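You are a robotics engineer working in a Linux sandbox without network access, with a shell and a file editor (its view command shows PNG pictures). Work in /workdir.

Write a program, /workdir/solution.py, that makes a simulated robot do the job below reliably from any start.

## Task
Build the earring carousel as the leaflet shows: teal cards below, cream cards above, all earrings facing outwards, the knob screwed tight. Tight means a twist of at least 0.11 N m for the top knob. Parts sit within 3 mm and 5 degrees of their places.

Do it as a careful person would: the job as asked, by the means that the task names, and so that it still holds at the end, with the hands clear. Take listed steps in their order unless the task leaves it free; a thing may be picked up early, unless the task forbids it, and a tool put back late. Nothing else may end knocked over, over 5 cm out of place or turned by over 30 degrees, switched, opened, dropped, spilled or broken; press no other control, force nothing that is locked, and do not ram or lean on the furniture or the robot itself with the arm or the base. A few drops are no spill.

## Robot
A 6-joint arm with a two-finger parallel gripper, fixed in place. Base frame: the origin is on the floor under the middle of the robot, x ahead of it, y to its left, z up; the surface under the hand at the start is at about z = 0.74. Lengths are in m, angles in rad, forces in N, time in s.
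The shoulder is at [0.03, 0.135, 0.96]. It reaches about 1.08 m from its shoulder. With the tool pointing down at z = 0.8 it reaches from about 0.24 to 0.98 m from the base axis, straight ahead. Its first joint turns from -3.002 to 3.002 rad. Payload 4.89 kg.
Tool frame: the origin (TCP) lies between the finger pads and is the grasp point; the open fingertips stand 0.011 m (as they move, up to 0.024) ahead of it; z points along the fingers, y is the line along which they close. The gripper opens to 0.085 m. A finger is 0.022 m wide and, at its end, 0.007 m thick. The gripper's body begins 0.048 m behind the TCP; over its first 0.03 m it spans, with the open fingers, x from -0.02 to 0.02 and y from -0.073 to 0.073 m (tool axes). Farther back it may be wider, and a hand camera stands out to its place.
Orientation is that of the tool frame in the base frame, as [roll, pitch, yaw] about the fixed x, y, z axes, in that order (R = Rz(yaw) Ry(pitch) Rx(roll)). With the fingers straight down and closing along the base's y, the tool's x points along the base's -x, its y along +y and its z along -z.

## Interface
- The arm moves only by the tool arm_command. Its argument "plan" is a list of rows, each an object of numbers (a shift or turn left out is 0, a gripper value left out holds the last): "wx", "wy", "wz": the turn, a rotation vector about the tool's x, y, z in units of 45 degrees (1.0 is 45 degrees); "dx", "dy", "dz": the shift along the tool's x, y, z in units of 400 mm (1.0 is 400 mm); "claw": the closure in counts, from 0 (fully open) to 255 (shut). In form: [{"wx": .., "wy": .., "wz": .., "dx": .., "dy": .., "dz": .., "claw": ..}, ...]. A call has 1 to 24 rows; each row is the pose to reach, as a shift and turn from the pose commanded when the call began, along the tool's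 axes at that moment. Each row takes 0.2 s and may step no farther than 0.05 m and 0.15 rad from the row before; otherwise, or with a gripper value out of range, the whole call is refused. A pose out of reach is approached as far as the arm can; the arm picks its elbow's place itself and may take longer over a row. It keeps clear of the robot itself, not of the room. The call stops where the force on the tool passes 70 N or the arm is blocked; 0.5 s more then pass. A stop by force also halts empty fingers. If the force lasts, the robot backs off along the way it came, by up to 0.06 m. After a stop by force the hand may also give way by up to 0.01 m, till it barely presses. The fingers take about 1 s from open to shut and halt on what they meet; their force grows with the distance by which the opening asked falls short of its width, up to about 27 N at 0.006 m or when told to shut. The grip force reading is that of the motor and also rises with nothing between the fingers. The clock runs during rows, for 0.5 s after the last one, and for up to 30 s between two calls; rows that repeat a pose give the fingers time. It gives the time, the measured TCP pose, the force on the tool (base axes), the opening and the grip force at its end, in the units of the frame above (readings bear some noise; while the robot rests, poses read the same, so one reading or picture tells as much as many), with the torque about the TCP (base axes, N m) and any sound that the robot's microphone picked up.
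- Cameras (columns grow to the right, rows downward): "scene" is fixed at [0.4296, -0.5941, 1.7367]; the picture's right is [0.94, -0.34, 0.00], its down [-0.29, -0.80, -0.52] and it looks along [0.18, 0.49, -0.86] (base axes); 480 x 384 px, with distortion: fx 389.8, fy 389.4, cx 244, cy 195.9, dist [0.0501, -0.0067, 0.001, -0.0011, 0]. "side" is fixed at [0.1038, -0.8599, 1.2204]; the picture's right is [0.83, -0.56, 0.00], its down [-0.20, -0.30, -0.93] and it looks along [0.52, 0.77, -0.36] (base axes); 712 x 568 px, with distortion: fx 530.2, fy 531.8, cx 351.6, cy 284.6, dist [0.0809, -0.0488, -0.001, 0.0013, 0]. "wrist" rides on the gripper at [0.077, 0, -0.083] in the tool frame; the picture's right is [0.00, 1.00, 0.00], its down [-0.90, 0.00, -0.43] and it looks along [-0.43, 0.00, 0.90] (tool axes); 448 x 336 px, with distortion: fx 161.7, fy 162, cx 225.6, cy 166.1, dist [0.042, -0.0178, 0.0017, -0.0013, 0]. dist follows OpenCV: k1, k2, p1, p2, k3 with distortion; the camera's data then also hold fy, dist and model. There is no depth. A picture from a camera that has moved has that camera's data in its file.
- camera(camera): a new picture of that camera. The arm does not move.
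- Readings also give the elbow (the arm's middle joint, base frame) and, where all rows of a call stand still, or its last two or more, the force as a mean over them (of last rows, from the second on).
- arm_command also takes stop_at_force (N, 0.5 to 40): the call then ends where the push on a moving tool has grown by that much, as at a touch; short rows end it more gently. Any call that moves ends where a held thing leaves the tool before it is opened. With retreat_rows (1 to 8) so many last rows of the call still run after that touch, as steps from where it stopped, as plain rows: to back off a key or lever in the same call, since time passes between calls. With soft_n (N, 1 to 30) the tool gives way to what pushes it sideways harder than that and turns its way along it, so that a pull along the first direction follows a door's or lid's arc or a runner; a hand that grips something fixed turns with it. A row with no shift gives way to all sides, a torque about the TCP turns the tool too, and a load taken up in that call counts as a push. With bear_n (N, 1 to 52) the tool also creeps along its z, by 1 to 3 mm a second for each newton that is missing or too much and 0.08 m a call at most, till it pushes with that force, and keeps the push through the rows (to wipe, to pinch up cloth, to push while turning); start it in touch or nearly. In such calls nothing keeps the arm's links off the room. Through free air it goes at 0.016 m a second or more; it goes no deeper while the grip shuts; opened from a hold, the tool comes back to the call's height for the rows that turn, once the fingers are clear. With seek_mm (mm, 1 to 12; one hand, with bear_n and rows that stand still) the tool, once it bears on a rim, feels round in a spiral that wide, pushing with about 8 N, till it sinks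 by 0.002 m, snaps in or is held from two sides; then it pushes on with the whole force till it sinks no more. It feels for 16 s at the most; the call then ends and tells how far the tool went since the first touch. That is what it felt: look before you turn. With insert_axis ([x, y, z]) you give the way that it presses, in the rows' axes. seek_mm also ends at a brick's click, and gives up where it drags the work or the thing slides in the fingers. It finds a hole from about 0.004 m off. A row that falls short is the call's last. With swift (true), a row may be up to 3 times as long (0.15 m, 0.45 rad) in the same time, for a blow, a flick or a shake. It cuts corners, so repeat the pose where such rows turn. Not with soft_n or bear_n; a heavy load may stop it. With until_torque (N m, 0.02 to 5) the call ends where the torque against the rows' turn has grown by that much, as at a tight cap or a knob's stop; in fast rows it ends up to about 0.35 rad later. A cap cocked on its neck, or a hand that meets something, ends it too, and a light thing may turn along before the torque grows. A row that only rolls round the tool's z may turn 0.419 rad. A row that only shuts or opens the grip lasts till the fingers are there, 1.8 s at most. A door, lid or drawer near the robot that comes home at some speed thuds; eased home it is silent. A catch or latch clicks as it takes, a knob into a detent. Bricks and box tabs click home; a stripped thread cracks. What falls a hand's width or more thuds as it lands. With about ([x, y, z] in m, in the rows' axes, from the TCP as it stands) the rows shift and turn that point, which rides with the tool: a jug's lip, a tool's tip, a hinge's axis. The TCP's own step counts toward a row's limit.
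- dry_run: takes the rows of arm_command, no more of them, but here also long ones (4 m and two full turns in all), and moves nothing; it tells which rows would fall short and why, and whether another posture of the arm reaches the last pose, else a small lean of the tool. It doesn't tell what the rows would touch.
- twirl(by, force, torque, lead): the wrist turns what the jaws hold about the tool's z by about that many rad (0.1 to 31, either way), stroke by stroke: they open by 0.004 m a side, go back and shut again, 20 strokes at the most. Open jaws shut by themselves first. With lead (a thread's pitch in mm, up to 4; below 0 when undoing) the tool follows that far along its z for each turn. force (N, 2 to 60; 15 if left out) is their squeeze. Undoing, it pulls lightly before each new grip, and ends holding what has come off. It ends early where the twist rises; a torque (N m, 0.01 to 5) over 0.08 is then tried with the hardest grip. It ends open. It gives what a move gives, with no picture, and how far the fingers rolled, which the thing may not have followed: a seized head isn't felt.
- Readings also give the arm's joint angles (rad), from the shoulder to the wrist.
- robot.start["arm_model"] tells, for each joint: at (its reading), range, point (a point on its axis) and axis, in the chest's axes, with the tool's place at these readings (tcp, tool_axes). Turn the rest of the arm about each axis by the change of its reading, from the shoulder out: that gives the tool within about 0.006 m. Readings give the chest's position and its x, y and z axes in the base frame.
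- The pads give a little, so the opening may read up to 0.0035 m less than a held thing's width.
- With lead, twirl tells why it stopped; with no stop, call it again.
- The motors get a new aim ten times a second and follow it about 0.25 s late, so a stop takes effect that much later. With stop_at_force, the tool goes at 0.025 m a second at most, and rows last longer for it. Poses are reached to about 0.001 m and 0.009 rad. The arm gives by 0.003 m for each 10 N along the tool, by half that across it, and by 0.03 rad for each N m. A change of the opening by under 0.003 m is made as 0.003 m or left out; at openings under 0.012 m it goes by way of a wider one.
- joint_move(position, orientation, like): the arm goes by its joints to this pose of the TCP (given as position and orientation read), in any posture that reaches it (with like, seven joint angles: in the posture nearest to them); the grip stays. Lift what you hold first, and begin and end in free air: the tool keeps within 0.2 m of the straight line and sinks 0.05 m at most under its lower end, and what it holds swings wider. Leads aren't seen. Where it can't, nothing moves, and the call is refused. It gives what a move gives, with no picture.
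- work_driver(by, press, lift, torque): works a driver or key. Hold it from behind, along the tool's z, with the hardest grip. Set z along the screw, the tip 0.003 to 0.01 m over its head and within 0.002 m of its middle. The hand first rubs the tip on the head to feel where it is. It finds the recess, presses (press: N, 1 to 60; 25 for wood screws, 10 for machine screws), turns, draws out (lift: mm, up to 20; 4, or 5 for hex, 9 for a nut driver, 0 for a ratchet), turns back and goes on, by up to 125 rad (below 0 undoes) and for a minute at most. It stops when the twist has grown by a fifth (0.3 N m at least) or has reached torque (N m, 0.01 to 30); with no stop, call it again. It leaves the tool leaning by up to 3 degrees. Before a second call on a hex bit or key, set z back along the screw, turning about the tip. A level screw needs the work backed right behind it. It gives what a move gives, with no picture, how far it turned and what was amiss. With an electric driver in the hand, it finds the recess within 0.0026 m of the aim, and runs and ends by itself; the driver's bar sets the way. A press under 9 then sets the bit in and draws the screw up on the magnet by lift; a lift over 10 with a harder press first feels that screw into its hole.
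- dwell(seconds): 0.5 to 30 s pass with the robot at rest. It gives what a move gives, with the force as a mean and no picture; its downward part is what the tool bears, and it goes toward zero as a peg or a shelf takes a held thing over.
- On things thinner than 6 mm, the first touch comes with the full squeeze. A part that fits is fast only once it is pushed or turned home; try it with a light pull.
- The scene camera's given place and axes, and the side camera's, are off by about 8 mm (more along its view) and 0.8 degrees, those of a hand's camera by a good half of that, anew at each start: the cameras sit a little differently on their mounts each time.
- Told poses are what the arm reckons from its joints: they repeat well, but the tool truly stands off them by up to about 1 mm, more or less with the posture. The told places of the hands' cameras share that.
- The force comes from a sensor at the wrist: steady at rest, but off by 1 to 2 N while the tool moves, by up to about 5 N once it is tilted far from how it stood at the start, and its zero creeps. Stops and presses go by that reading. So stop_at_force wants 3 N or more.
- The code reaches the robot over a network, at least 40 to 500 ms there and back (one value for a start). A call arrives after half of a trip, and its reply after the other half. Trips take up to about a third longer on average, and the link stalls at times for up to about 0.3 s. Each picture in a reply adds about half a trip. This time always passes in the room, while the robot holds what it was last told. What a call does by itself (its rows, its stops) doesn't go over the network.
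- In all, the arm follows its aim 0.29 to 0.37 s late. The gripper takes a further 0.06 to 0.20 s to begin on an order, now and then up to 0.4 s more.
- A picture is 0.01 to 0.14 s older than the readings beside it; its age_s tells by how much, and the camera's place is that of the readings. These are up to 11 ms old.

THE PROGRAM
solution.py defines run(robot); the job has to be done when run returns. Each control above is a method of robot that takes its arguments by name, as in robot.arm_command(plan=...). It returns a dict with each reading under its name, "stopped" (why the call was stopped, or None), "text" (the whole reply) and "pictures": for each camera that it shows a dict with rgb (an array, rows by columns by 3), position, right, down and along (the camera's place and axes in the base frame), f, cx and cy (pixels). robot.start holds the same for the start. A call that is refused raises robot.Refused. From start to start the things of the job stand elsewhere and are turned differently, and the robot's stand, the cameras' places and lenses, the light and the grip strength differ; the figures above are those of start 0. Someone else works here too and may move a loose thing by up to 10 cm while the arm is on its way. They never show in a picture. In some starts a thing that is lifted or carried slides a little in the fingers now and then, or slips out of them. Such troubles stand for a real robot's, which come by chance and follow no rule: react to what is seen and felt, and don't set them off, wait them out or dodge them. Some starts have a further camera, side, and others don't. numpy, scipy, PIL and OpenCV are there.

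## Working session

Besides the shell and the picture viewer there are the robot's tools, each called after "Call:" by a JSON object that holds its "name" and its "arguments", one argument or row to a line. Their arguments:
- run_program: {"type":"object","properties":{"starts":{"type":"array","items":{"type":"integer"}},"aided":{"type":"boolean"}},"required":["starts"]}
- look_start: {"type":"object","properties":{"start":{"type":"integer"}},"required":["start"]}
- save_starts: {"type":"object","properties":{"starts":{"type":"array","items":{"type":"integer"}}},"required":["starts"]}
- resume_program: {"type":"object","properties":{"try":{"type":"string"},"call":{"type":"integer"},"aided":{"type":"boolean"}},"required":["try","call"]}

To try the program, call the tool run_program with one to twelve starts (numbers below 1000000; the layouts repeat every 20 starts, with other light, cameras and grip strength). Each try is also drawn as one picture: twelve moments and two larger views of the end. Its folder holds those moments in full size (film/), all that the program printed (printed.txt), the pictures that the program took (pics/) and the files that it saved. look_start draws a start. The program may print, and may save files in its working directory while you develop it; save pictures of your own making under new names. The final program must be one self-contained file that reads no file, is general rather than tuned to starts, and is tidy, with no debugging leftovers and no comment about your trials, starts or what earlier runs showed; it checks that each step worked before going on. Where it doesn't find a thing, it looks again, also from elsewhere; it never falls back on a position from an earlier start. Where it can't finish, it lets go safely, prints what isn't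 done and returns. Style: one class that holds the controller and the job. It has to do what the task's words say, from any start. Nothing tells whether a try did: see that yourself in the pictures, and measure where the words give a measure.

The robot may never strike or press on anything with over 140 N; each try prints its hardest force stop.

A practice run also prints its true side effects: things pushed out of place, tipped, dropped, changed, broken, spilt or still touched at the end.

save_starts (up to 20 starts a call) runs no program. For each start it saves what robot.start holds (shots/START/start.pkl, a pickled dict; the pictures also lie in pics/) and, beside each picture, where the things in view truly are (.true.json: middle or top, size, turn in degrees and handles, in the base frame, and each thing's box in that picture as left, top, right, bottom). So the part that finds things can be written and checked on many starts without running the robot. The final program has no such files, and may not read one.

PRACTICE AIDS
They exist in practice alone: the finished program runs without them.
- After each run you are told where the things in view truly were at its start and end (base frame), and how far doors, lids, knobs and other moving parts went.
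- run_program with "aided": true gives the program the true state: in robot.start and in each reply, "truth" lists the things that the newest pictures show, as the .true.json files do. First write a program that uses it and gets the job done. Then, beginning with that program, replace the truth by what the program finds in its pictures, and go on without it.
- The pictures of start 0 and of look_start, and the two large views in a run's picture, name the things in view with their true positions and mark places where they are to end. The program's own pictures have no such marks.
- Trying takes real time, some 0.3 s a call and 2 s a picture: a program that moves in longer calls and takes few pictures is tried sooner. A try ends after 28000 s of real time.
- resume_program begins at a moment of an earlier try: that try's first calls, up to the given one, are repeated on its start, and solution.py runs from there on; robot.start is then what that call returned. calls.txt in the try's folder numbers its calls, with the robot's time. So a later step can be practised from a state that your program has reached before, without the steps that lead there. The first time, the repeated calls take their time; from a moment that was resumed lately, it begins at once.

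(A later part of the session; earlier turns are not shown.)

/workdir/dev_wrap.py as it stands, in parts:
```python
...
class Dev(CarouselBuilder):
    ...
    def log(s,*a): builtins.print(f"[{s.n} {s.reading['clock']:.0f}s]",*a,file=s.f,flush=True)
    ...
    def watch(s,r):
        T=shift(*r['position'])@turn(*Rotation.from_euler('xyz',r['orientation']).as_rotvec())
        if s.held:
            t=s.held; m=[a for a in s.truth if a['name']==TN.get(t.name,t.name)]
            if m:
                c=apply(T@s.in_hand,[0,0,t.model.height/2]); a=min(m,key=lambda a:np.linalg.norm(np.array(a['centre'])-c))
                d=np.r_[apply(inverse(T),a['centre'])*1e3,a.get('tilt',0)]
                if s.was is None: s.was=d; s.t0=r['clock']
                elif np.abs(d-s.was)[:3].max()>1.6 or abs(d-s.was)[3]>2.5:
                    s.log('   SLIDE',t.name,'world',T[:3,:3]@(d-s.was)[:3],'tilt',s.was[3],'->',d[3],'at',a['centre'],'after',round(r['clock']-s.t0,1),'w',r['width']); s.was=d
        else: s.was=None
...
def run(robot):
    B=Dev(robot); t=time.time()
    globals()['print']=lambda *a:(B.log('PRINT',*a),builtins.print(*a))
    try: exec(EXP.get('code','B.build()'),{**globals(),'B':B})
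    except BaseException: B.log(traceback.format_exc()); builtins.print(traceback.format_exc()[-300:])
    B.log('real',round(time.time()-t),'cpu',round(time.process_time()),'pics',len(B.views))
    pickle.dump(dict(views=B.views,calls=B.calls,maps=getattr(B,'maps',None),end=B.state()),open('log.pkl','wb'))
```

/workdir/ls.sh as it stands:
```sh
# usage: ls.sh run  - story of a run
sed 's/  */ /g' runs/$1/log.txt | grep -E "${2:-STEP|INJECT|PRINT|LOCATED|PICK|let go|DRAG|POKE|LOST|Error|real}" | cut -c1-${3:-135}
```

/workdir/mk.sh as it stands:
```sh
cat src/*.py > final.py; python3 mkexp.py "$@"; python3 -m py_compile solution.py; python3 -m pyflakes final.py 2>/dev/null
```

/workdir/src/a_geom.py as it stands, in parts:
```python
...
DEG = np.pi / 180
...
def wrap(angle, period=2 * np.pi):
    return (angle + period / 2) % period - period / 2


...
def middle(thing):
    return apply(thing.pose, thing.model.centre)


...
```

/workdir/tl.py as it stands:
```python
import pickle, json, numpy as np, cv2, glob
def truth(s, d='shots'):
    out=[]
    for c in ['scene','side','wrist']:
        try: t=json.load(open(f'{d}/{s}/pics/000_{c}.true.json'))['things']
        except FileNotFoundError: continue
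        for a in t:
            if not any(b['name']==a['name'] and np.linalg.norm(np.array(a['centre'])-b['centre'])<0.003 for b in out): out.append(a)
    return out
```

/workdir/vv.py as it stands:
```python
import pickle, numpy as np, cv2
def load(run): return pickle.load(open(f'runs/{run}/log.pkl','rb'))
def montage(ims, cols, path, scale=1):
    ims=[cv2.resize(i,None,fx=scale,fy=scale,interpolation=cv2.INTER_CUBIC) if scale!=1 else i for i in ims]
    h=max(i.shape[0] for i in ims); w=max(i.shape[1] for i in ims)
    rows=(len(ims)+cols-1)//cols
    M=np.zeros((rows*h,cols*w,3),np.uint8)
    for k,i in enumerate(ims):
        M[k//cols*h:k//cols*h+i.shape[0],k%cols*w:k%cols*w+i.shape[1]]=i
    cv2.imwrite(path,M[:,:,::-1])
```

```bash
cd /workdir && for r in 53 59; do echo == $r; sh ls.sh 042_start$r "INJECT|PRINT|LOCATED|DRAG|POKE|LOST|Error|real|PICK small" 150 | uniq -f2 | head -90; done
```

```text
== 53
[55 157s] INJECT large tier row 0 of 14
[57 161s] PRINT Setback at the large tier: the arm stopped in row 0: the held thing left the tool.
[61 169s] LOST ['large tier'] v 21
[63 175s] LOCATED large tier at [610.9 108.8 20. ] lean 0 x_up 0.00 top 0 base None err [ 0.9 -0.2 -0.5] yaw 0.6 tilt 0
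[159 368s] INJECT spacer row 0 of 15
[161 372s] PRINT Setback at the spacer: the arm stopped in row 0: the held thing left the tool.
[165 376s] LOST ['spacer'] v 47
[167 382s] LOCATED spacer at [908.4 -68.6 26.7] lean 0 x_up 0.00 top 0 base None err [-0.6 0.4 -0.8] yaw 0.0 tilt 0
[194 439s] PICK small tier tilt 0 gyaw 67.5 roll -1.7 span 0.59 gaps [20. 20. 20. 20. 20. 20. 20.]
[312 827s] PRINT The carousel is built.
[312 827s] real 1424 cpu 128 pics 88
== 59
[53 155s] INJECT large tier row 1 of 15
[55 160s] PRINT Setback at the large tier: the arm stopped in row 0: the held thing left the tool.
[59 167s] LOST ['large tier'] v 21
[61 172s] LOCATED large tier at [494.3 8.9 20. ] lean 0 x_up 0.00 top 0 base None err [-0.7 -0.1 0.2] yaw 0.2 tilt 0
[124 309s] PRINT Setback at teal card 3: the arm stopped in row 6: the held thing left the tool; the commanded pose is now the measured one.
[128 315s] LOST ['teal card'] v 38
[130 319s] LOCATED teal card at [ 718.8 -177.9 1. ] lean 90 x_up -1.00 top 12 base None err [-0.2 0.1 -0.8] yaw -16.7 tilt 90
[137 352s] DRAG True 72 at [ 478.5 -108.9 1. ] lean 90 x_up -1.00 top 12 base None err [-1.5 1.1 -0.8] yaw -17.7 tilt 90
[146 391s] DRAG True 72 at [ 348.1 -355.7 1. ] lean 90 x_up -1.00 top 12 base None err [-0.9 -1.7 -0.8] yaw -17.4 tilt 90
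[154 414s] DRAG True 37 at [ 286.7 -481. 1. ] lean 90 x_up -1.00 top 12 base None err [-0.3 -0. -0.8] yaw -17.5 tilt 90
[165 456s] DRAG True 102 at [ 267.7 -477. 1. ] lean 90 x_up -1.00 top 180 base None err [-0.3 1. -0.8] yaw -16.9 tilt 90
[172 471s] DRAG True 11 at [ 231.7 -481. 1. ] lean 90 x_up -1.00 top 180 base None err [-0.3 -0. -0.8] yaw -17.0 tilt 90
[317 705s] PICK small tier tilt 0 gyaw 0.0 roll -1.0 span 0.58 gaps [20. 20. 20. 20. 20. 20. 20.]
[326 718s] INJECT small tier row 12 of 15
[328 724s] PRINT Setback at the small tier: the arm stopped in row 0: the held thing left the tool.
[332 731s] LOST ['small tier'] v 79
[336 745s] LOCATED small tier at [ 691.2 -464.9 32.6] lean 123 x_up -0.84 top 149 base None err [ 0.2 0.1 -0.3] yaw -2.0 tilt 123
[336 745s] PICK small tier tilt 25 gyaw -5.1 roll -0.3 span 0.56 gaps [20. 20. 20. 20. 20. 13.4 20. ]
[350 781s] LOCATED small tier at [ 422. -417.2 30.1] lean 127 x_up -0.38 top 160 base None err [-1. -0.2 -2.7] yaw 25.1 tilt 123
[350 781s] PICK small tier tilt 25 gyaw -62.0 roll -0.9 span 0.33 gaps [20. 20. 20. 20. 20. 9.7 20. ]
[367 824s] LOCATED small tier at [ 464.3 -496.2 32.9] lean 123 x_up 0.06 top 150 base None err [-0.7 -0.2 0. ] yaw -4.6 tilt 123
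[367 824s] PICK small tier tilt 25 gyaw 93.8 roll -0.7 span 0.41 gaps [20. 20. 20. 20. 20. 13.7 20. ]
[385 875s] LOCATED small tier at [ 340.1 -502.3 32.4] lean 123 x_up 0.84 top 156 base None err [ 0.1 -0.3 -0.5] yaw 0.2 tilt 123
[385 875s] PICK small tier tilt -25 gyaw 3.8 roll 2.1 span 0.37 gaps [20. 20. 20. 20. 20. 13.2 20. ]
[399 908s] LOCATED small tier at [ 380.7 -463.6 32.1] lean 123 x_up -0.05 top 170 base None err [-0.3 0.4 -0.7] yaw 5.0 tilt 123
[399 908s] PICK small tier tilt -25 gyaw -93.7 roll 1.9 span 0.37 gaps [20. 20. 20. 20. 20. 12.8 20. ]
[413 942s] LOCATED small tier at [ 422.7 -417.6 32.2] lean 124 x_up -0.34 top 154 base None err [-0.3 0.4 -0.6] yaw -20.9 tilt 123
[413 942s] PICK small tier tilt 25 gyaw 66.1 roll -0.8 span 0.33 gaps [20. 20. 20. 20. 20. 12.8 20. ]
[428 981s] LOCATED small tier at [ 458.9 -503.7 33.1] lean 123 x_up 0.84 top 151 base None err [-0.1 0.3 0.2] yaw -0.7 tilt 123
[428 981s] PICK small tier tilt 25 gyaw -176.3 roll -0.7 span 0.42 gaps [20. 20. 20. 20. 20. 13.9 20. ]
[444 1024s] LOCATED small tier at [ 340.5 -505.6 32.8] lean 123 x_up 0.60 top 167 base None err [-0.5 0.4 -0.1] yaw -21.3 tilt 123
[444 1024s] PICK small tier tilt -25 gyaw 44.7 roll 1.9 span 0.39 gaps [20. 20. 20. 20. 20. 13.7 20. ]
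[454 1048s] PRINT Setback at the small tier: there is no clear way to take the small tier.
[460 1060s] LOCATED small tier at [ 380.1 -460.6 32.2] lean 124 x_up -0.44 top 160 base None err [ 0.1 0.4 -0.7] yaw -12.4 tilt 123
[460 1060s] PICK small tier tilt -25 gyaw -121.8 roll 2.1 span 0.35 gaps [20. 20. 20. 20. 20. 12.6 20. ]
[473 1091s] LOCATED small tier at [ 385.2 -455.9 31.8] lean 124 x_up -0.74 top 145 base None err [ 0.2 0.1 -1. ] yaw 40.9 tilt 123
[473 1091s] PICK small tier tilt 25 gyaw -26.4 roll -0.7 span 0.33 gaps [20. 20. 20. 20. 20. 12.4 20. ]
[481 1111s] PRINT Setback at the small tier: the arm stopped in row 1: the held thing left the tool; the commanded pose is now the measured one.
[487 1124s] LOCATED small tier at [ 386.8 -457.6 32.9] lean 123 x_up 0.05 top 144 base None err [-0.2 0.4 0.1] yaw -5.2 tilt 123
[487 1124s] PICK small tier tilt 25 gyaw 93.6 roll -0.6 span 0.33 gaps [20. 20. 20. 20. 20. 13.7 20. ]
[503 1160s] LOCATED small tier at [ 378.5 -466. 33.1] lean 123 x_up 0.83 top 158 base None err [-0.5 -0. 0.3] yaw 0.3 tilt 123
[503 1160s] PICK small tier tilt 25 gyaw 176.2 roll -1.0 span 0.35 gaps [20. 20. 20. 20. 20. 13.8 20. ]
[517 1194s] LOCATED small tier at [ 383. -458.4 32.8] lean 123 x_up 0.83 top 148 base None err [ 0. -0.4 -0.1] yaw -0.5 tilt 123
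[517 1194s] PICK small tier tilt 25 gyaw -176.6 roll -0.8 span 0.33 gaps [20. 20. 20. 20. 20. 13.5 20. ]
[531 1226s] LOCATED small tier at [ 461.9 -497.9 32.8] lean 123 x_up 0.84 top 147 base None err [-0.1 0.1 -0.1] yaw -0.1 tilt 123
[531 1226s] PICK small tier tilt 25 gyaw -176.4 roll -0.6 span 0.41 gaps [20. 20. 20. 20. 20. 13.6 20. ]
[545 1258s] LOCATED small tier at [ 340.5 -504.1 33. ] lean 123 x_up 0.84 top 166 base None err [-0.5 -0.1 0.2] yaw 0.4 tilt 123
[545 1258s] PICK small tier tilt 25 gyaw 176.1 roll -1.2 span 0.38 gaps [20. 20. 20. 20. 20. 13.8 20. ]
[559 1291s] LOCATED small tier at [ 383.3 -458.8 32. ] lean 123 x_up 0.83 top 148 base None err [-0.7 0.2 -0.8] yaw -0.1 tilt 123
[559 1291s] PICK small tier tilt 25 gyaw -176.3 roll -0.8 span 0.33 gaps [20. 20. 20. 20. 20. 12.7 20. ]
[576 1334s] LOCATED small tier at [ 458.8 -504.6 32.3] lean 123 x_up 0.05 top 152 base None err [-0.2 0.4 -0.6] yaw -5.1 tilt 123
[576 1334s] PICK small tier tilt 25 gyaw 93.7 roll -0.7 span 0.42 gaps [20. 20. 20. 20. 20. 13.1 20. ]
[594 1383s] LOCATED small tier at [ 344.9 -499. 32.4] lean 123 x_up 0.84 top 153 base None err [-0.1 0. -0.4] yaw -0.2 tilt 123
[594 1383s] PICK small tier tilt -25 gyaw 3.7 roll 2.2 span 0.36 gaps [20. 20. 20. 20. 20. 13.3 20. ]
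[604 1408s] PRINT Setback at the small tier: there is no clear way to take the small tier.
[611 1424s] LOCATED small tier at [ 379.1 -459. 35.4] lean 126 x_up -0.31 top 161 base None err [-0.9 1. 2.6] yaw 7.4 tilt 123
[611 1424s] PICK small tier tilt 25 gyaw -67.7 roll -1.0 span 0.35 gaps [20. 20. 20. 20. 20. 15.3 20. ]
[624 1454s] LOCATED small tier at [ 381. -464.7 33.2] lean 123 x_up 0.84 top 171 base None err [-0. 0.3 0.4] yaw 0.7 tilt 123
[624 1454s] PICK small tier tilt 25 gyaw 176.5 roll -1.2 span 0.37 gaps [20. 20. 20. 20. 20. 14. 20.]
[640 1497s] LOCATED small tier at [ 503. -456.6 32.7] lean 123 x_up 0.06 top 155 base None err [ 0. 0.4 -0.1] yaw -5.3 tilt 123
[640 1497s] PICK small tier tilt 25 gyaw 94.2 roll -0.7 span 0.41 gaps [20. 20. 20. 20. 20. 13.5 20. ]
[655 1536s] LOCATED small tier at [ 500.3 -503.3 32.1] lean 123 x_up 0.84 top 161 base None err [ 0.3 -0.3 -0.7] yaw -0.5 tilt 123
[655 1536s] PICK small tier tilt -60 gyaw 176.1 roll 2.4 span 0.41 gaps [20. 20. 20. 20. 20. 10.6 20. ]
[674 1585s] LOCATED small tier at [ 499.6 -499.6 35. ] lean 0 x_up 0.00 top 0 base None err [-0.4 0.4 0.2] yaw -0.2 tilt 0
[674 1585s] PICK small tier tilt 0 gyaw 157.5 roll 0.1 span 0.56 gaps [20. 20. 20. 20. 20. 20. 20.]
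[722 1843s] PRINT Setback at cream card 1: the arm stopped in row 4: the held thing left the tool; the commanded pose is now the measured one.
[726 1848s] LOST ['cream card'] v 145
[728 1853s] LOCATED cream card at [ 748.6 -553.6 6.4] lean 98 x_up -0.99 top -166 base None err [-0.4 0.4 1.5] yaw 11.2 tilt 98
[733 1867s] POKE True (-90, array([ 740.8, -527.6, 0. ])) from at [ 748.6 -553.6 6.4] lean 98 x_up -0.99 top -166 base N
[737 1876s] LOCATED cream card at [ 752.7 -569.7 6.4] lean 98 x_up -0.99 top -159 base None err [-0.3 0.3 1.5] yaw 2.9 tilt 98
[742 1890s] POKE True (-67, array([ 742.7, -545.6, 0. ])) from at [ 752.7 -569.7 6.4] lean 98 x_up -0.99 top -159 base N
[746 1899s] LOCATED cream card at [ 768.6 -617.9 1. ] lean 90 x_up -1.00 top -151 base None err [-0.4 0.1 -0.8] yaw -11.0 tilt 90
[746 1899s] DRAG False 72 at [ 768.6 -617.9 1. ] lean 90 x_up -1.00 top -151 base None err [-0.4 0.1 -0.8] yaw -11.0 tilt 90
[751 1918s] POKE True (-23, array([ 734.6, -603.8, 0. ])) from at [ 768.6 -617.9 1. ] lean 90 x_up -1.00 top -151 base N
[756 1930s] LOCATED cream card at [ 773.7 -619.4 1. ] lean 90 x_up -1.00 top -147 base None err [-0.3 -0.4 -0.8] yaw 7.8 tilt 90
[756 1930s] DRAG False 72 at [ 773.7 -619.4 1. ] lean 90 x_up -1.00 top -147 base None err [-0.3 -0.4 -0.8] yaw 7.8 tilt 90
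[761 1951s] POKE True (23, array([ 729.4, -612.5, 0. ])) from at [ 773.7 -619.4 1. ] lean 90 x_up -1.00 top -147 base N
[766 1965s] LOCATED cream card at [ 791. -618.7 1. ] lean 90 x_up -1.00 top -165 base None err [ 0. -0.7 -0.8] yaw -44.1 tilt 90
[766 1965s] DRAG False 72 at [ 791. -618.7 1. ] lean 90 x_up -1.00 top -165 base None err [ 0. -0.7 -0.8] yaw -44.1 tilt 90
[766 1965s] POKE False False from at [ 791. -618.7 1. ] lean 90 x_up -1.00 top -165 base N
[766 1965s] PRINT Setback at cream card 1: there is no clear way to take the cream card.
[768 1978s] DRAG False 72 at [ 791. -618.7 1. ] lean 90 x_up -1.00 top -165 base None err [ 0. -0.7 -0.8] yaw -44.1 tilt 90
[768 1978s] POKE False False from at [ 791. -618.7 1. ] lean 90 x_up -1.00 top -165 base N
[768 1978s] PRINT Setback at cream card 1: there is no clear way to take the cream card.
[770 1990s] DRAG False 72 at [ 791. -618.7 1. ] lean 90 x_up -1.00 top -165 base None err [ 0. -0.7 -0.8] yaw -44.1 tilt 90
[770 1990s] POKE False False from at [ 791. -618.7 1. ] lean 90 x_up -1.00 top -165 base N
[770 1990s] PRINT Setback at cream card 1: there is no clear way to take the cream card.
[772 2002s] DRAG False 72 at [ 791. -618.7 1. ] lean 90 x_up -1.00 top -165 base None err [ 0. -0.7 -0.8] yaw -44.1 tilt 90
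[772 2002s] POKE False False from at [ 791. -618.7 1. ] lean 90 x_up -1.00 top -165 base N
[772 2002s] PRINT Setback at cream card 1: there is no clear way to take the cream card.
```

```bash
cd /workdir && sed 's/  */ /g' runs/042_start58/log.txt | awk -F'[][ ]' '$2>=273 && $2<=362' | cut -c1-170 | grep -v search; echo; sed 's/  */ /g' runs/042_start50/log.txt | awk -F'[][ ]' '$2>=175 && $2<=244' | cut -c1-150 | grep -v "measure large"
```

```text
[273 730s] DRAG True 14 at [ 232.1 -729. 1. ] lean 90 x_up -1.00 top -179 base None err [-0.9 0. -0.7] yaw 31.1 tilt 90
[275 736s] measure teal card v [58] True 80/80 move [ 0. 0.4 -0.9 -0.2 -0. 0. ] err [-0. -0.5 -0.7] yaw 31.3 tilt 90
[275 736s] PICK teal card tilt 0 gyaw 90.0 roll 1.6 span 0.62 gaps [20. 20. 20. 20. 20. 9.1 20. ]
[275 736s] rehearse [ 148.3 -722.5 741.3]
[281 747s] picked w 0.0019 err [-0.5 0.1 1.1] yaw 2.7 tilt 90
[281 747s] ENTER roll -0.7 gaps [20. 20. 17.8 20. 20. 20. 20. ] held err [-0.5 0.1 1.1] yaw 2.7 tilt 90
[282 747s] SLIDE teal card world [ 0.7 -0.1 -0. ] tilt 91.0 -> 20.0 at [0.448, -0.43, 0.812] after 7.6 w 0.0019
[283 753s] SLIDE teal card world [-0. 0.1 -0.5] tilt 20.0 -> 0.0 at [0.607, -0.245, 0.835] after 10.5 w 0.0019
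[284 756s] measure large tier v [59] True 146/175 move [0. 0.5 0. 0. 0. 0.2] err [-1.1 -0.2 0.3] yaw -0.2 tilt 0
[285 758s] STOP [3] row 6: the force on the tool changed by a [0.5981, -0.2442, 0.8637] [0.0, 1.7, 1.8] 0.0019 
[289 762s] measure large tier v [60] True 131/172 move [ 0.1 0.3 0. 0. 0. -0.1] err [-1. -0.3 0.3] yaw -0.3 tilt 0
[290 763s] STOP [3] row 6: the force on the tool changed by a [0.5968, -0.2442, 0.8633] [0.3, 2.1, 1.7] 0.0019 
[294 767s] measure large tier v [61] True 133/176 move [-0.1 0.2 0. 0. 0. 0.1] err [-1.2 -0.4 0.3] yaw -0.2 tilt 0
[296 771s] entered [-0.2 1.4] h 6.1 F [0.4, 1.7, 1.3]
[297 772s] let go at 0.7 F [-0.1, 2.2, 0.6]
[301 780s] measure foot v [62] False 63/136 move [ 0.4 -0.9 0. 0. 0. 0.1] err [-0.1 -0.6 -0.2] yaw 0.0 tilt 0
[301 780s] seated teal card 39/39 move [ 0.1 0.8 -0.3 0. 1.6 0.1] err [-1.3 2.4 0.3] yaw -0.2 tilt 3
[301 780s] read True pattern 0.53
[301 780s] STEP 7 the spacer
[301 780s] PICK spacer tilt 40 gyaw -67.5 roll 1.0 span 0.37 gaps [20. 20. 20. 20. 20. 20. 20.]
[304 788s] measure spacer v [63] True 61/72 move [-0.4 0.8 0. 0. 0. -0. ] err [-0.1 1. 0.8] yaw 0.0 tilt 0
[306 790s] measure spacer v [63, 64] True 116/137 move [-0.1 0.1 0. 0. 0. -0.2] err [-0.2 1. 0.8] yaw 0.0 tilt 0
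[311 797s] hold kept 9 spacer v 65 0/55 move [ 0. 0. -0. -0. -0. -0.] err [-0.5 1.2 0.5] yaw 0.0 tilt 0
[311 797s] picked w 0.0213 err [-0.5 1.2 0.5] yaw 0.0 tilt 0
[311 797s] ENTER roll 0.7 gaps [20. 15.1 16.4 20. 20. 20. 20. ] held err [-0.5 1.2 0.5] yaw 0.0 tilt 0
[312 797s] SLIDE spacer world [-0.1 0.9 0.1] tilt 0.0 -> 4.0 at [0.608, -0.187, 0.996] after 5.0 w 0.0213
[313 800s] hold CHANGED 35 spacer v 66 41/48 move [-0.1 0. 1.4 0. 0.1 2.2] err [-0.1 0.3 -0.3] yaw 0.0 tilt 4
[313 800s] measure foot v [66] True 63/67 move [-0. 0.4 0. 0. 0. -0.1] err [-0.1 -0.2 -0.2] yaw 0.0 tilt 0
[315 806s] entered [-0. 0.4] h 116.9 F [-2.3, 4.5, 2.6]
[315 806s] STOP [10] row 3: the force on the tool changed by a [0.6053, -0.1789, 0.9631] [-1.1, 0.0, 1.4] 0.0213 
[317 808s] SLIDE spacer world [0.1 0.7 3.2] tilt 4.0 -> 0.0 at [0.608, -0.186, 0.836] after 17.4 w 0.0213
[317 813s] let go at -1.3 F [-0.4, -0.4, 1.3]
[321 818s] measure foot v [67] True 103/137 move [0.1 0.5 0. 0. 0. 0.1] err [-0.1 -0.1 -0.2] yaw 0.0 tilt 0
[321 818s] seated spacer 13/15 move [-0.1 -0. -0.5 0. 0. 0. ] err [-0.1 -0.1 -0.2] yaw 0.0 tilt 0
[321 818s] STEP 8 the check of the teal cards
[323 822s] measure foot v [68] True 109/145 move [ 0.2 -0.4 0. 0. 0. -0.2] err [ 0.1 -0.6 -0.2] yaw 0.0 tilt 0
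[323 822s] seated teal card 39/39 move [ 0.1 0.6 -0.2 -0. 1.3 0.1] err [ 2.1 -0.2 0.3] yaw -0.4 tilt 3
[326 830s] measure foot v [69] False 90/154 move [1.1 0.3 0. 0. 0. 0.1] err [ 0.1 -0.6 -0.2] yaw 0.0 tilt 0
[328 834s] measure foot v [70] True 123/168 move [0.3 0.6 0. 0. 0. 0.2] err [ 0.4 -0. -0.2] yaw 0.0 tilt 0
[330 838s] measure foot v [71] True 116/129 move [ 0. -0.5 0. 0. 0. 0. ] err [ 0.4 -0.5 -0.2] yaw 0.0 tilt 0
[330 838s] PRINT Setback at the check of the teal cards: the teal card is not seen in its place.
[335 847s] LOST ['teal card'] v 72
[335 847s] measure foot v [72] True 106/162 move [-0.9 -0.1 0. 0. 0. 0.1] err [-0.4 -0.6 -0.2] yaw 0.0 tilt 0
[335 847s] seated teal card 38/39 move [ 0.1 0.4 -0.2 0. 1.1 0.1] err [ 1.6 -0.4 0.3] yaw -0.2 tilt 3
[341 861s] LOCATED teal card at [ 664.8 -192.5 70.5] lean 13 x_up 0.01 top -93 base None err [-2.2 0.5 -1.2] yaw -0.0 tilt 13
[341 861s] PICK teal card tilt -53 gyaw -90.0 roll 0.5 span 0.65 gaps [20. 20. 13.3 20. 20. 20. 20. ]
[346 875s] picked w 0.0019 err [-1.3 -0.6 -0.5] yaw 0.1 tilt 13
[346 875s] ENTER roll 0.7 gaps [20. 20. 14.5 20. 20. 20. 20. ] held err [-1.3 -0.6 -0.5] yaw 0.1 tilt 13
[347 875s] SLIDE teal card world [ 0.6 0.2 -0.6] tilt 13.0 -> 0.0 at [0.667, -0.187, 0.836] after 3.4 w 0.0019
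[348 877s] measure large tier v [76] True 42/42 move [-0.1 -0.7 0. 0. 0. 0.2] err [-0.5 -1.3 0.3] yaw -0.0 tilt 0
[350 880s] entered [-0.1 -0.7] h 5.9 F [0.5, -0.2, -0.5]
[351 882s] let go at 0.7 F [0.8, 0.1, -1.7]
[355 890s] measure foot v [77] True 103/155 move [ 1.1 0.1 0. 0. 0. -0.2] err [ 0.6 -0.5 -0.2] yaw 0.0 tilt 0
[355 890s] seated teal card 37/39 move [ 0. -0.6 -0. 0.1 0.1 -0. ] err [-1.4 0.3 0.3] yaw -0.2 tilt 1
[355 890s] read True pattern 0.53
[358 900s] measure foot v [78] False 80/155 move [-0.5 -1.8 0. 0. 0. -0.5] err [ 0.6 -0.5 -0.2] yaw 0.0 tilt 0
[358 900s] seated teal card 38/39 move [ 0.2 0. -0.4 -0. 2.1 -0. ] err [0.4 2.5 0.3] yaw -0.2 tilt 3
[361 908s] measure foot v [79] False 87/154 move [-0.9 1.3 0. 0. 0. 0.1] err [ 0.6 -0.5 -0.2] yaw 0.0 tilt 0
[361 908s] seated teal card 34/39 move [ 0.2 1.2 -0.4 -0.1 2.1 0. ] err [ 0.8 -2.5 0.3] yaw -0.2 tilt 3
[361 908s] STEP 9 the small tier
[361 908s] PICK small tier tilt 0 gyaw -67.5 roll 0.7 span 0.6 gaps [20. 20. 20. 20. 20. 20. 20.]

[175 458s] DRAG True 12 at [232.6 623. 1. ] lean 90 x_up -1.00 top -180 base None err [-1.4 -0. -1.2] yaw 11.5 tilt 90
[177 461s] measure teal card v [45] True 79/79 move [ 0. 0. -1.2 -0.2 -0. 0. ] err [-0.2 -0.1 -1.2] yaw 11.6 tilt 90
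[177 461s] PICK teal card tilt 0 gyaw 90.0 roll 1.6 span 0.55 gaps [20. 20. 20. 20. 20. 8.8 20. ]
[177 461s] rehearse [148.2 614.3 740.8]
[184 476s] picked w 0.0019 err [-1.1 -0.3 0.8] yaw -26.1 tilt 90
[184 476s] ENTER roll 0.2 gaps [20. 20. 14.2 20. 20. 20. 20. ] held err [-1.1 -0.3 0.8] yaw -26.1 tilt 90
[185 476s] SLIDE teal card world [-0.8 1.7 -1.3] tilt 91.0 -> 18.0 at [0.388, 0.273, 0.808] after 8.6 w 0.0019
[186 483s] SLIDE teal card world [ 0.3 -0.4 -0.4] tilt 18.0 -> 3.0 at [0.58, 0.12, 0.832] after 11.7 w 0.0019
[188 488s] STOP [3] row 5: the force on the tool changed by a [0.5897, 0.1167, 0.8656] [-0.3, -0.4, 0.6] 0.0019 
[193 493s] STOP [3] row 5: the force on the tool changed by a [0.5886, 0.1175, 0.8656] [0.0, -0.5, -0.2] 0.0019 
[198 499s] STOP [3] row 5: the force on the tool changed by a [0.5914, 0.1158, 0.8656] [-0.5, -0.6, -0.3] 0.0019 
[203 505s] STOP [3] row 5: the force on the tool changed by a [0.5901, 0.1179, 0.8656] [-0.3, -1.1, 0.2] 0.0019 
[208 510s] STOP [3] row 3: the force on the tool changed by a [0.5896, 0.1145, 0.8683] [-0.7, -0.7, 0.5] 0.0019 
[213 516s] STOP [3] row 4: the force on the tool changed by a [0.5904, 0.1185, 0.8661] [-0.2, -1.4, 0.3] 0.0019 
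[218 522s] STOP [3] row 5: the force on the tool changed by a [0.5924, 0.1173, 0.866] [-0.3, -1.4, 0.0] 0.0019 
[223 528s] STOP [3] row 3: the force on the tool changed by a [0.5896, 0.1149, 0.8683] [0.0, -0.7, 0.4] 0.0019 
[228 533s] STOP [3] row 5: the force on the tool changed by a [0.5923, 0.1147, 0.8655] [-0.5, -0.3, 0.7] 0.0019 
[233 539s] STOP [3] row 5: the force on the tool changed by a [0.5885, 0.117, 0.8658] [-0.1, -0.6, 0.1] 0.0019 
[239 547s] entered [-0.6 3.6] h 6.1 F [-0.5, -0.5, 0.0]
[239 547s] STOP [5] row 3: the force on the tool changed by a [0.5936, 0.115, 0.8535] [-0.7, -0.7, 0.3] 0.0019 
[240 548s] let go at 2.8 F [-0.7, -0.7, 0.3]
[244 557s] measure foot v [57] True 108/151 move [0.5 0.2 0. 0. 0. 0.1] err [-0.2 -0.4 -0.7] yaw 0.0 tilt 0
[244 557s] seated teal card 39/39 move [ 0.1 -0.7 -0.3 0. 1.2 -0.1] err [ 1.5 1.5 -0.2] yaw 0.3 tilt 2
[244 557s] read True pattern 0.49
[244 557s] STEP 6 teal card 4
```

```bash
cd /workdir && sed 's/  */ /g' runs/042_start59/log.txt | awk -F'[][ ]' '$2>=172 && $2<=300' | cut -c1-150 | grep -v "measure large" | head -60; cat mkexp.py
```

```text
[172 471s] DRAG True 11 at [ 231.7 -481. 1. ] lean 90 x_up -1.00 top 180 base None err [-0.3 -0. -0.8] yaw -17.0 tilt 90
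[174 473s] measure teal card v [44] True 78/78 move [ 0. -0.3 -1.4 -0.1 0. -0. ] err [ 1. 0.2 -0.8] yaw -16.9 tilt 90
[174 473s] PICK teal card tilt 0 gyaw -90.0 roll 1.6 span 0.65 gaps [20. 20. 20. 20. 20. 8.6 20. ]
[174 473s] rehearse [ 147.3 -488.7 741.2]
[182 492s] picked w 0.0021 err [1.1 0.5 1. ] yaw 35.9 tilt 90
[182 492s] ENTER roll 1.2 gaps [20. 20. 14.1 20. 20. 20. 20. ] held err [1.1 0.5 1. ] yaw 35.9 tilt 90
[183 492s] SLIDE teal card world [-1.3 -0.4 -2. ] tilt 91.0 -> 20.0 at [0.428, -0.173, 0.81] after 8.2 w 0.0021
[184 499s] SLIDE teal card world [-0.8 -1. -0.3] tilt 20.0 -> 4.0 at [0.626, -0.235, 0.835] after 12.0 w 0.0021
[186 504s] STOP [3] row 6: the force on the tool changed by a [0.625, -0.2242, 0.8643] [-0.4, -0.3, 0.5] 0.0021 
[191 511s] STOP [3] row 6: the force on the tool changed by a [0.6246, -0.2264, 0.8646] [-0.3, 0.0, 0.4] 0.0021 
[196 517s] STOP [3] row 6: the force on the tool changed by a [0.6247, -0.2228, 0.8641] [-0.2, -0.7, 0.7] 0.0021 
[201 523s] STOP [3] row 6: the force on the tool changed by a [0.6231, -0.2237, 0.8645] [0.0, 0.0, 0.7] 0.0021 
[206 529s] STOP [3] row 4: the force on the tool changed by a [0.6268, -0.2228, 0.8676] [0.2, -0.3, 0.4] 0.0021 
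[211 535s] STOP [3] row 4: the force on the tool changed by a [0.6223, -0.2238, 0.8676] [-0.2, -0.3, 1.2] 0.0021 
[216 540s] STOP [3] row 5: the force on the tool changed by a [0.6223, -0.2215, 0.8676] [-0.4, -0.3, 0.4] 0.0021 
[221 546s] STOP [3] row 7: the force on the tool changed by a [0.6257, -0.2248, 0.8645] [-0.2, -0.3, 0.3] 0.0021 
[226 552s] STOP [3] row 6: the force on the tool changed by a [0.6257, -0.2223, 0.8644] [-0.5, -0.1, 0.8] 0.0021 
[231 558s] STOP [3] row 6: the force on the tool changed by a [0.6251, -0.227, 0.8647] [-0.2, -0.7, 1.4] 0.0021 
[236 564s] STOP [3] row 7: the force on the tool changed by a [0.6246, -0.2207, 0.8642] [-0.3, -0.7, 0.3] 0.0021 
[241 570s] STOP [3] row 4: the force on the tool changed by a [0.6224, -0.2262, 0.8678] [0.0, -0.4, 0.5] 0.0021 
[246 576s] STOP [3] row 7: the force on the tool changed by a [0.6232, -0.22, 0.8643] [0.4, -0.5, 0.4] 0.0021 
[251 582s] STOP [3] row 4: the force on the tool changed by a [0.6262, -0.2258, 0.8675] [-0.4, 0.1, 0.6] 0.0021 
[256 588s] STOP [3] row 4: the force on the tool changed by a [0.6262, -0.2199, 0.8676] [-0.3, -0.4, 0.8] 0.0021 
[261 593s] STOP [3] row 6: the force on the tool changed by a [0.624, -0.227, 0.8646] [-0.4, -0.1, 0.4] 0.0021 
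[267 602s] entered [-0.9 4.2] h 5.8 F [-0.6, -0.6, 0.0]
[268 603s] let go at 1.3 F [-0.9, -0.1, 1.8]
[272 611s] measure foot v [62] True 106/150 move [-0.7 0. 0. 0. 0. 0.1] err [-0.4 0.4 -0.3] yaw 0.0 tilt 0
[272 611s] seated teal card 41/41 move [ 0.1 -0.6 -0.2 0.2 0.8 -0. ] err [-1.4 0.5 0.2] yaw 0.1 tilt 2
[272 611s] read True pattern 0.56
[272 611s] STEP 6 teal card 4
[275 619s] measure rack v [63] True 62/62 move [ 0. -0.6 0. 0. 0. 0.2] err [-0.6 0.3 0.7] yaw 0.0 tilt 0
[275 619s] seated teal card 39/39 move [ 0.1 0.2 -0.2 0. 0.9 0.2] err [1.7 0.3 0.2] yaw -0.6 tilt 1
[275 619s] read True pattern 0.59
[275 619s] PICK teal card tilt 40 gyaw 90.0 roll 1.6 span 0.59 gaps [20. 20. 18.3 20. 20. 20. 20. ]
[277 624s] measure rack v [64] True 60/60 move [-0.5 -0.4 0. 0. 0. 0. ] err [-0.1 0.7 0.7] yaw 0.0 tilt 0
[281 630s] picked w 0.0021 err [0.8 0.7 0.1] yaw 0.4 tilt 0
[281 630s] ENTER roll 2.8 gaps [20. 20. 14.3 20. 20. 20. 20. ] held err [0.8 0.7 0.1] yaw 0.4 tilt 0
[285 639s] entered [-0.1 0.4] h 5.6 F [-1.0, -0.6, 2.3]
[286 640s] let go at 0.2 F [-0.6, -0.7, 2.7]
[290 648s] measure foot v [66] True 86/127 move [-0.5 0.3 0. 0. 0. 0.4] err [-1. 0.8 -0.3] yaw 0.0 tilt 0
[290 648s] seated teal card 41/41 move [-0.2 -0.5 0.5 0. -2.4 -0.1] err [-0.4 0.8 0.2] yaw 0.5 tilt 3
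[290 648s] read True pattern 0.59
[290 648s] STEP 7 the spacer
[290 648s] PICK spacer tilt 40 gyaw -90.0 roll 2.0 span 0.56 gaps [20. 20. 20. 20. 20. 20. 20.]
[292 652s] measure spacer v [67] True 74/74 move [-0. 0.4 0. 0. 0. 0.2] err [-0. -0.3 0.7] yaw 0.0 tilt 0
[294 655s] measure spacer v [67, 68] True 148/157 move [-0. 0. 0. 0. 0. -3.4] err [-0. -0.3 0.7] yaw 0.0 tilt 0
[299 662s] hold kept 42 spacer v 69 44/47 move [ 0. 0. -0.4 -0. -0.1 -0.7] err [0.3 0.1 0.5] yaw 0.0 tilt 0
[299 662s] picked w 0.0224 err [0.3 0.1 0.5] yaw 0.0 tilt 0
[299 662s] ENTER roll 1.1 gaps [20. 15. 16.2 20. 20. 20. 20. ] held err [0.3 0.1 0.5] yaw 0.0 tilt 0
# usage: mk.sh "dict(drops={'card':1},steps=2)" run:view:skip[:s]   (":s" = from scratch, not resumed)
import sys,pickle,zlib,base64,numpy as np
exp=eval(sys.argv[1]) if len(sys.argv)>1 else {}
states=[]
for a in sys.argv[2:]:
    p=a.split(':'); L=pickle.load(open(f'runs/{p[0]}/log.pkl','rb')); V=L['views']
    n=int(p[0].split('start')[1])
    st0=pickle.load(open(f'shots/{n if n<20 else n%20}/start.pkl','rb'))
    scratch=len(p)>3
    k=int(p[1]) if p[1] else next(k for k,v in enumerate(V) if v['tag'] in('pick','grasp'))
    e={a:b for a,b in V[k].items() if a not in('pic','truth')}
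    e['start']={'pictures':{'wrist':st0['pictures']['wrist']},'arm_model':st0['arm_model'],'chest position':st0['chest position']}
    e['maps']=tuple(m if m.dtype==bool else m.astype(np.float16).astype(np.float32) for m in L['maps']); e['resume']=not scratch
    e['at']=st0['position'] if scratch else e['tool'][:3,3]; e['skip']=int(p[2]) if p[2] else e['step']
    print(a,'view',k,'call',e['n'],'skip',e['skip']); states.append(e)
exp['states']=states
open('solution.py','w').write(open('final.py').read()+'\nimport pickle,zlib,base64\nEXP=pickle.loads(zlib.decompress(base64.b64decode(%r)))\n'%base64.b64encode(zlib.compress(pickle.dumps(exp)))+open('dev_wrap.py').read())
```

```bash
cd /workdir && grep -h "SLIDE" runs/0{16,20,33,34,42}_start*/log.txt | sed 's/  */ /g' | awk '{for(i=1;i<=NF;i++) if($i=="->") {a=$(i-1); b=$(i+1)}; if (a<12 && b<12) print}' | cut -c1-130 | head -70; grep -h "entered" runs/0{16,20,33,34,42}_start*/log.txt | sed 's/  */ /g;s/\[ /[/g' | awk '$7<12 && $7>3 {print $4,$5}' | tr -d '[]' | awk '{printf "(%d,%d) ", $1/1.9+($1>0?0.5:-0.5), $2/1.5+($2>0?0.5:-0.5)}' | tr ' ' '\n' | sort | uniq -c | sort -rn
```

```text
[232 678s] SLIDE cream card world [ 0. -0.4 -4.6] tilt 0.0 -> 1.0 at [0.494, -0.073, 0.915] after 11.9 w 0.0019
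[256 722s] SLIDE cream card world [ 0.1 -1.3 -39.6] tilt 1.0 -> 2.0 at [0.714, 0.228, 0.782] after 1.7 w 0.0
[90 246s] SLIDE teal card world [2. 0.2 0.9] tilt 1.0 -> 0.0 at [0.647, -0.311, 0.85] after 8.0 w 0.002
[126 333s] SLIDE teal card world [0.6 2.4 0.1] tilt 1.0 -> 0.0 at [0.707, -0.254, 0.849] after 11.7 w 0.002
[237 741s] SLIDE cream card world [-0.5 1.9 -0.3] tilt 2.0 -> 0.0 at [0.651, -0.21, 1.032] after 8.2 w 0.002
[274 829s] SLIDE cream card world [1.1 2.9 0.3] tilt 1.0 -> 0.0 at [0.691, -0.251, 0.944] after 11.9 w 0.002
[57 155s] SLIDE large tier world [ 3.4 -0.2 -163.8] tilt 0.0 -> 0.0 at [0.649, 0.202, 0.76] after 4.9 w 0.0
[87 222s] SLIDE teal card world [ 0.3 0.3 -6.1] tilt 0.0 -> 1.0 at [0.6, -0.221, 0.843] after 7.2 w 0.0022
[115 274s] SLIDE teal card world [-0.1 -1. -2.7] tilt 1.0 -> 1.0 at [0.597, -0.138, 0.938] after 7.7 w 0.0022
[251 708s] SLIDE cream card world [ 0.8 -0.6 -32.4] tilt 0.0 -> 0.0 at [0.891, -0.265, 0.782] after 1.4 w 0.0
[41 128s] SLIDE ring world [ -0.8 0.9 -53.3] tilt 0.0 -> 0.0 at [0.606, -0.035, 0.761] after 24.8 w 0.01
[132 326s] SLIDE teal card world [ 1. 0.2 -2.9] tilt 0.0 -> 1.0 at [0.609, -0.139, 0.9] after 7.9 w 0.0019
[171 415s] SLIDE small tier world [ -1.3 -0. -38.4] tilt 0.0 -> 0.0 at [0.492, -0.291, 0.775] after 1.7 w 0.0
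[277 796s] SLIDE cream card world [ -1.2 0.1 -29. ] tilt 1.0 -> 1.0 at [0.68, -0.076, 0.782] after 1.5 w 0.0
[99 244s] SLIDE teal card world [ 0.1 0.2 -4.7] tilt 0.0 -> 0.0 at [0.67, -0.203, 0.83] after 6.8 w 0.0019
[178 389s] SLIDE small tier world [ 0.1 -0.3 -3.8] tilt 0.0 -> 0.0 at [0.701, -0.381, 0.811] after 1.8 w 0.0308
[180 391s] SLIDE small tier world [-0.6 0.3 -2.7] tilt 0.0 -> 1.0 at [0.647, -0.147, 1.0] after 5.9 w 0.0308
[198 424s] SLIDE knob world [ 0. -0.1 -1.8] tilt 0.0 -> 0.0 at [0.647, -0.148, 0.967] after 6.7 w 0.0255
[280 729s] SLIDE cream card world [-0.9 0.4 -5.1] tilt 0.0 -> 1.0 at [0.633, -0.108, 0.925] after 38.0 w 0.0019
[36 110s] SLIDE ring world [ 74.8 17.9 -80.1] tilt 0.0 -> 0.0 at [0.591, 0.184, 0.745] after 4.1 w 0.0
[96 238s] SLIDE teal card world [-0.1 -0.2 -2.6] tilt 0.0 -> 1.0 at [0.757, -0.348, 0.808] after 1.5 w 0.0019
[114 272s] SLIDE teal card world [ 39.4 55.5 -38.7] tilt 0.0 -> 1.0 at [0.746, -0.213, 0.782] after 4.6 w 0.0
[45 138s] SLIDE ring world [-0.2 0.1 -0.6] tilt 2.0 -> 5.0 at [0.451, -0.449, 0.951] after 17.4 w 0.0307
[47 144s] SLIDE ring world [-1.6 -1.3 1.2] tilt 5.0 -> 2.0 at [0.448, -0.451, 0.762] after 28.9 w 0.0307
[78 219s] SLIDE teal card world [ 0.4 -1.4 -5.4] tilt 0.0 -> 0.0 at [0.408, -0.408, 0.829] after 7.6 w 0.002
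[160 438s] SLIDE small tier world [ 0.6 0.2 -2.8] tilt 0.0 -> 1.0 at [0.606, -0.036, 1.0] after 8.0 w 0.0333
[73 190s] SLIDE large tier world [ 35.1 77. -223.4] tilt 0.0 -> 10.0 at [0.559, -0.12, 0.773] after 9.1 w 0.0
[85 228s] SLIDE large tier world [0.8 0.5 0.2] tilt 10.0 -> 0.0 at [0.38, -0.419, 0.793] after 7.7 w 0.031
[121 316s] SLIDE spacer world [ 1.5 77.3 -105.8] tilt 0.0 -> 0.0 at [0.597, 0.115, 0.767] after 6.7 w 0.0
[141 360s] SLIDE spacer world [1.8 1.6 0.2] tilt 0.0 -> 0.0 at [0.522, -0.201, 0.834] after 18.5 w 0.0212
[55 145s] SLIDE large tier world [ -40.2 67. -223.8] tilt 0.0 -> 11.0 at [0.612, 0.027, 0.773] after 7.9 w 0.0
[67 179s] SLIDE large tier world [-0.3 -0.4 0.2] tilt 11.0 -> 1.0 at [0.58, 0.18, 0.792] after 4.7 w 0.0307
[103 260s] SLIDE spacer world [ -1.8 92.2 -79.7] tilt 0.0 -> 0.0 at [0.65, 0.468, 0.767] after 6.1 w 0.0
[143 343s] SLIDE small tier world [-39.2 -38.5 -82.5] tilt 0.0 -> 0.0 at [0.423, -0.232, 0.775] after 6.0 w 0.0
[37 116s] SLIDE ring world [ 21.3 32.8 -154.1] tilt 0.0 -> 0.0 at [0.67, 0.015, 0.745] after 7.4 w 0.0
[56 157s] SLIDE ring world [-0.4 -0.7 -0.9] tilt 0.0 -> 4.0 at [0.614, -0.073, 0.928] after 11.5 w 0.0307
[72 191s] SLIDE large tier world [ -14.8 19.2 -232.4] tilt 0.0 -> 8.0 at [0.536, 0.014, 0.769] after 8.7 w 0.0
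[84 229s] SLIDE large tier world [-0.3 0. -0.6] tilt 8.0 -> 1.0 at [0.54, 0.26, 0.791] after 5.7 w 0.0307
[120 319s] SLIDE spacer world [ -0.7 0.9 -162.1] tilt 0.0 -> 0.0 at [0.614, -0.073, 0.834] after 10.4 w 0.0
[161 412s] SLIDE small tier world [ -13.4 -263.1 -228.6] tilt 0.0 -> 0.0 at [0.599, -0.336, 0.775] after 9.3 w 0.0
[56 163s] SLIDE ring world [-130.5 181.4 -219.2] tilt 0.0 -> 0.0 at [0.563, 0.135, 0.745] after 9.6 w 0.0
[70 196s] SLIDE ring world [ -0.9 1.5 -39.6] tilt 0.0 -> 0.0 at [0.561, 0.137, 0.745] after 1.9 w 0.0
[115 290s] SLIDE large tier world [ -1.8 69. -225.7] tilt 0.0 -> 8.0 at [0.698, 0.052, 0.77] after 8.2 w 0.0
[127 327s] SLIDE large tier world [ 0.6 -0.5 0.9] tilt 8.0 -> 1.0 at [0.58, 0.179, 0.792] after 4.5 w 0.0332
[163 408s] SLIDE spacer world [ 0.7 63.7 -167.3] tilt 0.0 -> 0.0 at [0.781, 0.169, 0.767] after 7.8 w 0.0
[195 473s] SLIDE small tier world [ -2.1 4.1 -40.5] tilt 0.0 -> 0.0 at [0.724, -0.249, 0.775] after 2.0 w 0.0
[241 581s] SLIDE small tier world [-0.4 0. -2.5] tilt 0.0 -> 0.0 at [0.697, -0.054, 1.001] after 6.6 w 0.0307
[260 616s] SLIDE knob world [ 3.3 -153.3 -181.7] tilt 0.0 -> 0.0 at [0.704, -0.293, 0.749] after 7.3 w 0.0
[75 190s] SLIDE large tier world [ 0.2 7.6 -205.4] tilt 0.0 -> 8.0 at [0.628, 0.113, 0.77] after 7.3 w 0.0
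[87 225s] SLIDE large tier world [ 0.2 -0.1 -0.2] tilt 8.0 -> 0.0 at [0.5, 0.339, 0.792] after 5.4 w 0.031
[141 343s] SLIDE small tier world [ 0.2 0.5 -107.2] tilt 0.0 -> 0.0 at [0.628, -0.001, 0.896] after 9.1 w 0.0
[37 108s] SLIDE ring world [ 61.2 21.4 -114. ] tilt 0.0 -> 0.0 at [0.932, 0.042, 0.745] after 7.3 w 0.0
[72 178s] SLIDE large tier world [ 9.3 62.5 -119.5] tilt 0.0 -> 0.0 at [0.573, 0.119, 0.76] after 7.0 w 0.0
[127 298s] SLIDE small tier world [ 0.1 0.4 -107.2] tilt 0.0 -> 0.0 at [0.632, -0.101, 0.896] after 8.9 w 0.0
[158 390s] SLIDE teal card world [ 59.4 109.8 -28. ] tilt 0.0 -> 2.0 at [0.635, 0.013, 0.806] after 6.5 w 0.0
[201 508s] SLIDE teal card world [-0.3 -0.8 -0.7] tilt 6.0 -> 0.0 at [0.6, -0.066, 0.836] after 9.8 w 0.002
[63 128s] SLIDE teal card world [ 76.7 -24.7 -107.4] tilt 0.0 -> 1.0 at [0.783, -0.019, 0.782] after 10.1 w 0.0
[90 262s] SLIDE teal card world [ 63.3 20.9 -78.8] tilt 0.0 -> 1.0 at [0.747, -0.213, 0.782] after 8.3 w 0.0
[206 585s] SLIDE spacer world [ 4.6 80.2 -155.1] tilt 0.0 -> 0.0 at [0.55, 0.074, 0.767] after 8.5 w 0.0
[335 1049s] SLIDE cream card world [-23.9 -85.4 -41.7] tilt 0.0 -> 3.0 at [0.59, -0.106, 0.806] after 6.8 w 0.0
[118 287s] SLIDE teal card world [ -5.9 -96.1 -44.8] tilt 0.0 -> 1.0 at [0.424, -0.685, 0.782] after 8.2 w 0.0
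[105 263s] SLIDE teal card world [ -0.2 -0.1 -28.9] tilt 0.0 -> 0.0 at [0.781, 0.009, 0.782] after 1.5 w 0.0
[436 988s] SLIDE small tier world [ 0.1 -0.1 -4.3] tilt 0.0 -> 0.0 at [0.607, 0.173, 0.876] after 1.9 w 0.0307
[542 1230s] SLIDE small tier world [ -17.5 45.5 -123.9] tilt 0.0 -> 0.0 at [0.483, 0.333, 0.775] after 4.2 w 0.0
[598 1347s] SLIDE knob world [-0.8 -0.3 3.9] tilt 0.0 -> 0.0 at [0.671, -0.437, 1.135] after 51.5 w 0.0256
[659 1476s] SLIDE knob world [0.3 0.1 3.3] tilt 2.0 -> 1.0 at [0.784, -0.152, 1.137] after 28.1 w 0.0256
[667 1494s] SLIDE knob world [-0.4 0.1 6.7] tilt 1.0 -> 0.0 at [0.435, 0.142, 1.143] after 45.4 w 0.0256
[683 1526s] SLIDE knob world [-0.2 -0.1 2.1] tilt 0.0 -> 0.0 at [0.793, -0.076, 1.145] after 76.9 w 0.0256
[689 1540s] SLIDE knob world [-0.5 0.1 3.5] tilt 0.0 -> 0.0 at [0.323, -0.323, 1.149] after 89.8 w 0.0252
[799 1779s] SLIDE knob world [-0.4 -0.4 -1.8] tilt 0.0 -> 0.0 at [0.519, -0.608, 1.13] after 71.0 w 0.0256
     73 (0,0)
     14 (0,-1)
     11 (0,1)
      5 (1,0)
      4 (-1,0)
      2 (1,1)
      2 (1,-1)
      2 (0,2)
      2 (-1,-1)
      1 (0,3)
      1 (-1,1)
```

```bash
cd /workdir && python3 - <<'E'
s=open('dev_wrap.py').read()
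s=s.replace("""    pickle.dump(dict(views=B.views""","""    P=[v.pop('pic') for v in B.views]
    for k in range(0,len(P),60): pickle.dump(P[k:k+60],open('pic%d.pkl'%(k//60),'wb'))
    pickle.dump(dict(views=B.views""")
s=s.replace("""        if s.held:
            t=s.held; m=[a""","""        if not hasattr(s,'seen'): s.seen=[]
        for a in s.truth:
            c=np.array(a['centre']); m=[b for b in s.seen if b['name']==a['name']]; b=min(m,key=lambda b:np.linalg.norm(c-b['centre'])) if m else None
            d=np.linalg.norm(c-b['centre']) if b else 9
            if d>0.03: s.seen.append(dict(a)); continue
            turned=abs(wrap((a['yaw']-b['yaw'])*DEG))/DEG if a.get('tilt',0)<30 else 0
            if d>0.0028 or abs(a.get('tilt',0)-b.get('tilt',0))>5 or turned>2.5:
                if np.linalg.norm(c-T[:3,3])>0.075 and not any(not t.base and np.linalg.norm(middle(t)-c)<0.05 and 'card' in t.name for t in s.things): s.log('   MOVED',a['name'],b['centre'],b['yaw'],b.get('tilt'),'->',a['centre'],a['yaw'],a.get('tilt'),'tool',r['position'])
                b.update(a)
        if s.held:
            t=s.held; m=[a""")
open('dev_wrap.py','w').write(s)
s=open('off.py').read()
s=s.replace("""    B.L=L
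""","""    B.L=L
    P=[p for f in sorted(glob.glob(f'runs/{run}/pic[0-9].pkl')) for p in pickle.load(open(f,'rb'))]
    for v,p in zip(L['views'],P): v['pic']=p
""")
open('off.py','w').write(s)
E
cat show.py; sh mk.sh "dict(steps=1,limit=80)"
```

```text
exec(open('off.py').read())
# usage: show.py scale cols run:k[:x0,y0,w,h] ...
sc=float(sys.argv[1]); cols=int(sys.argv[2]); ims=[]; cache={}
for a in sys.argv[3:]:
    p=a.split(':'); 
    if p[0] not in cache: cache[p[0]]=restore(p[0])
    B=cache[p[0]]; k=int(p[1].rstrip('r')); setstate(B,B.L['views'][k]); v=view(B,k)
    im=draw(B,v,scale=sc) if not p[1].endswith('r') else cv2.resize(np.clip(v.rgb,0,255).astype(np.uint8),None,fx=sc,fy=sc,interpolation=cv2.INTER_CUBIC)
    if len(p)>2: x,y,w,h=(int(int(q)*sc) for q in p[2].split(',')); im=im[y:y+h,x:x+w].copy()
    cv2.putText(im,a[:3]+a[9:].split(':')[0]+':'+p[1],(3,14),0,0.5,(255,255,0),1); ims.append(im)
montage(ims,cols,'v/a.png')
```

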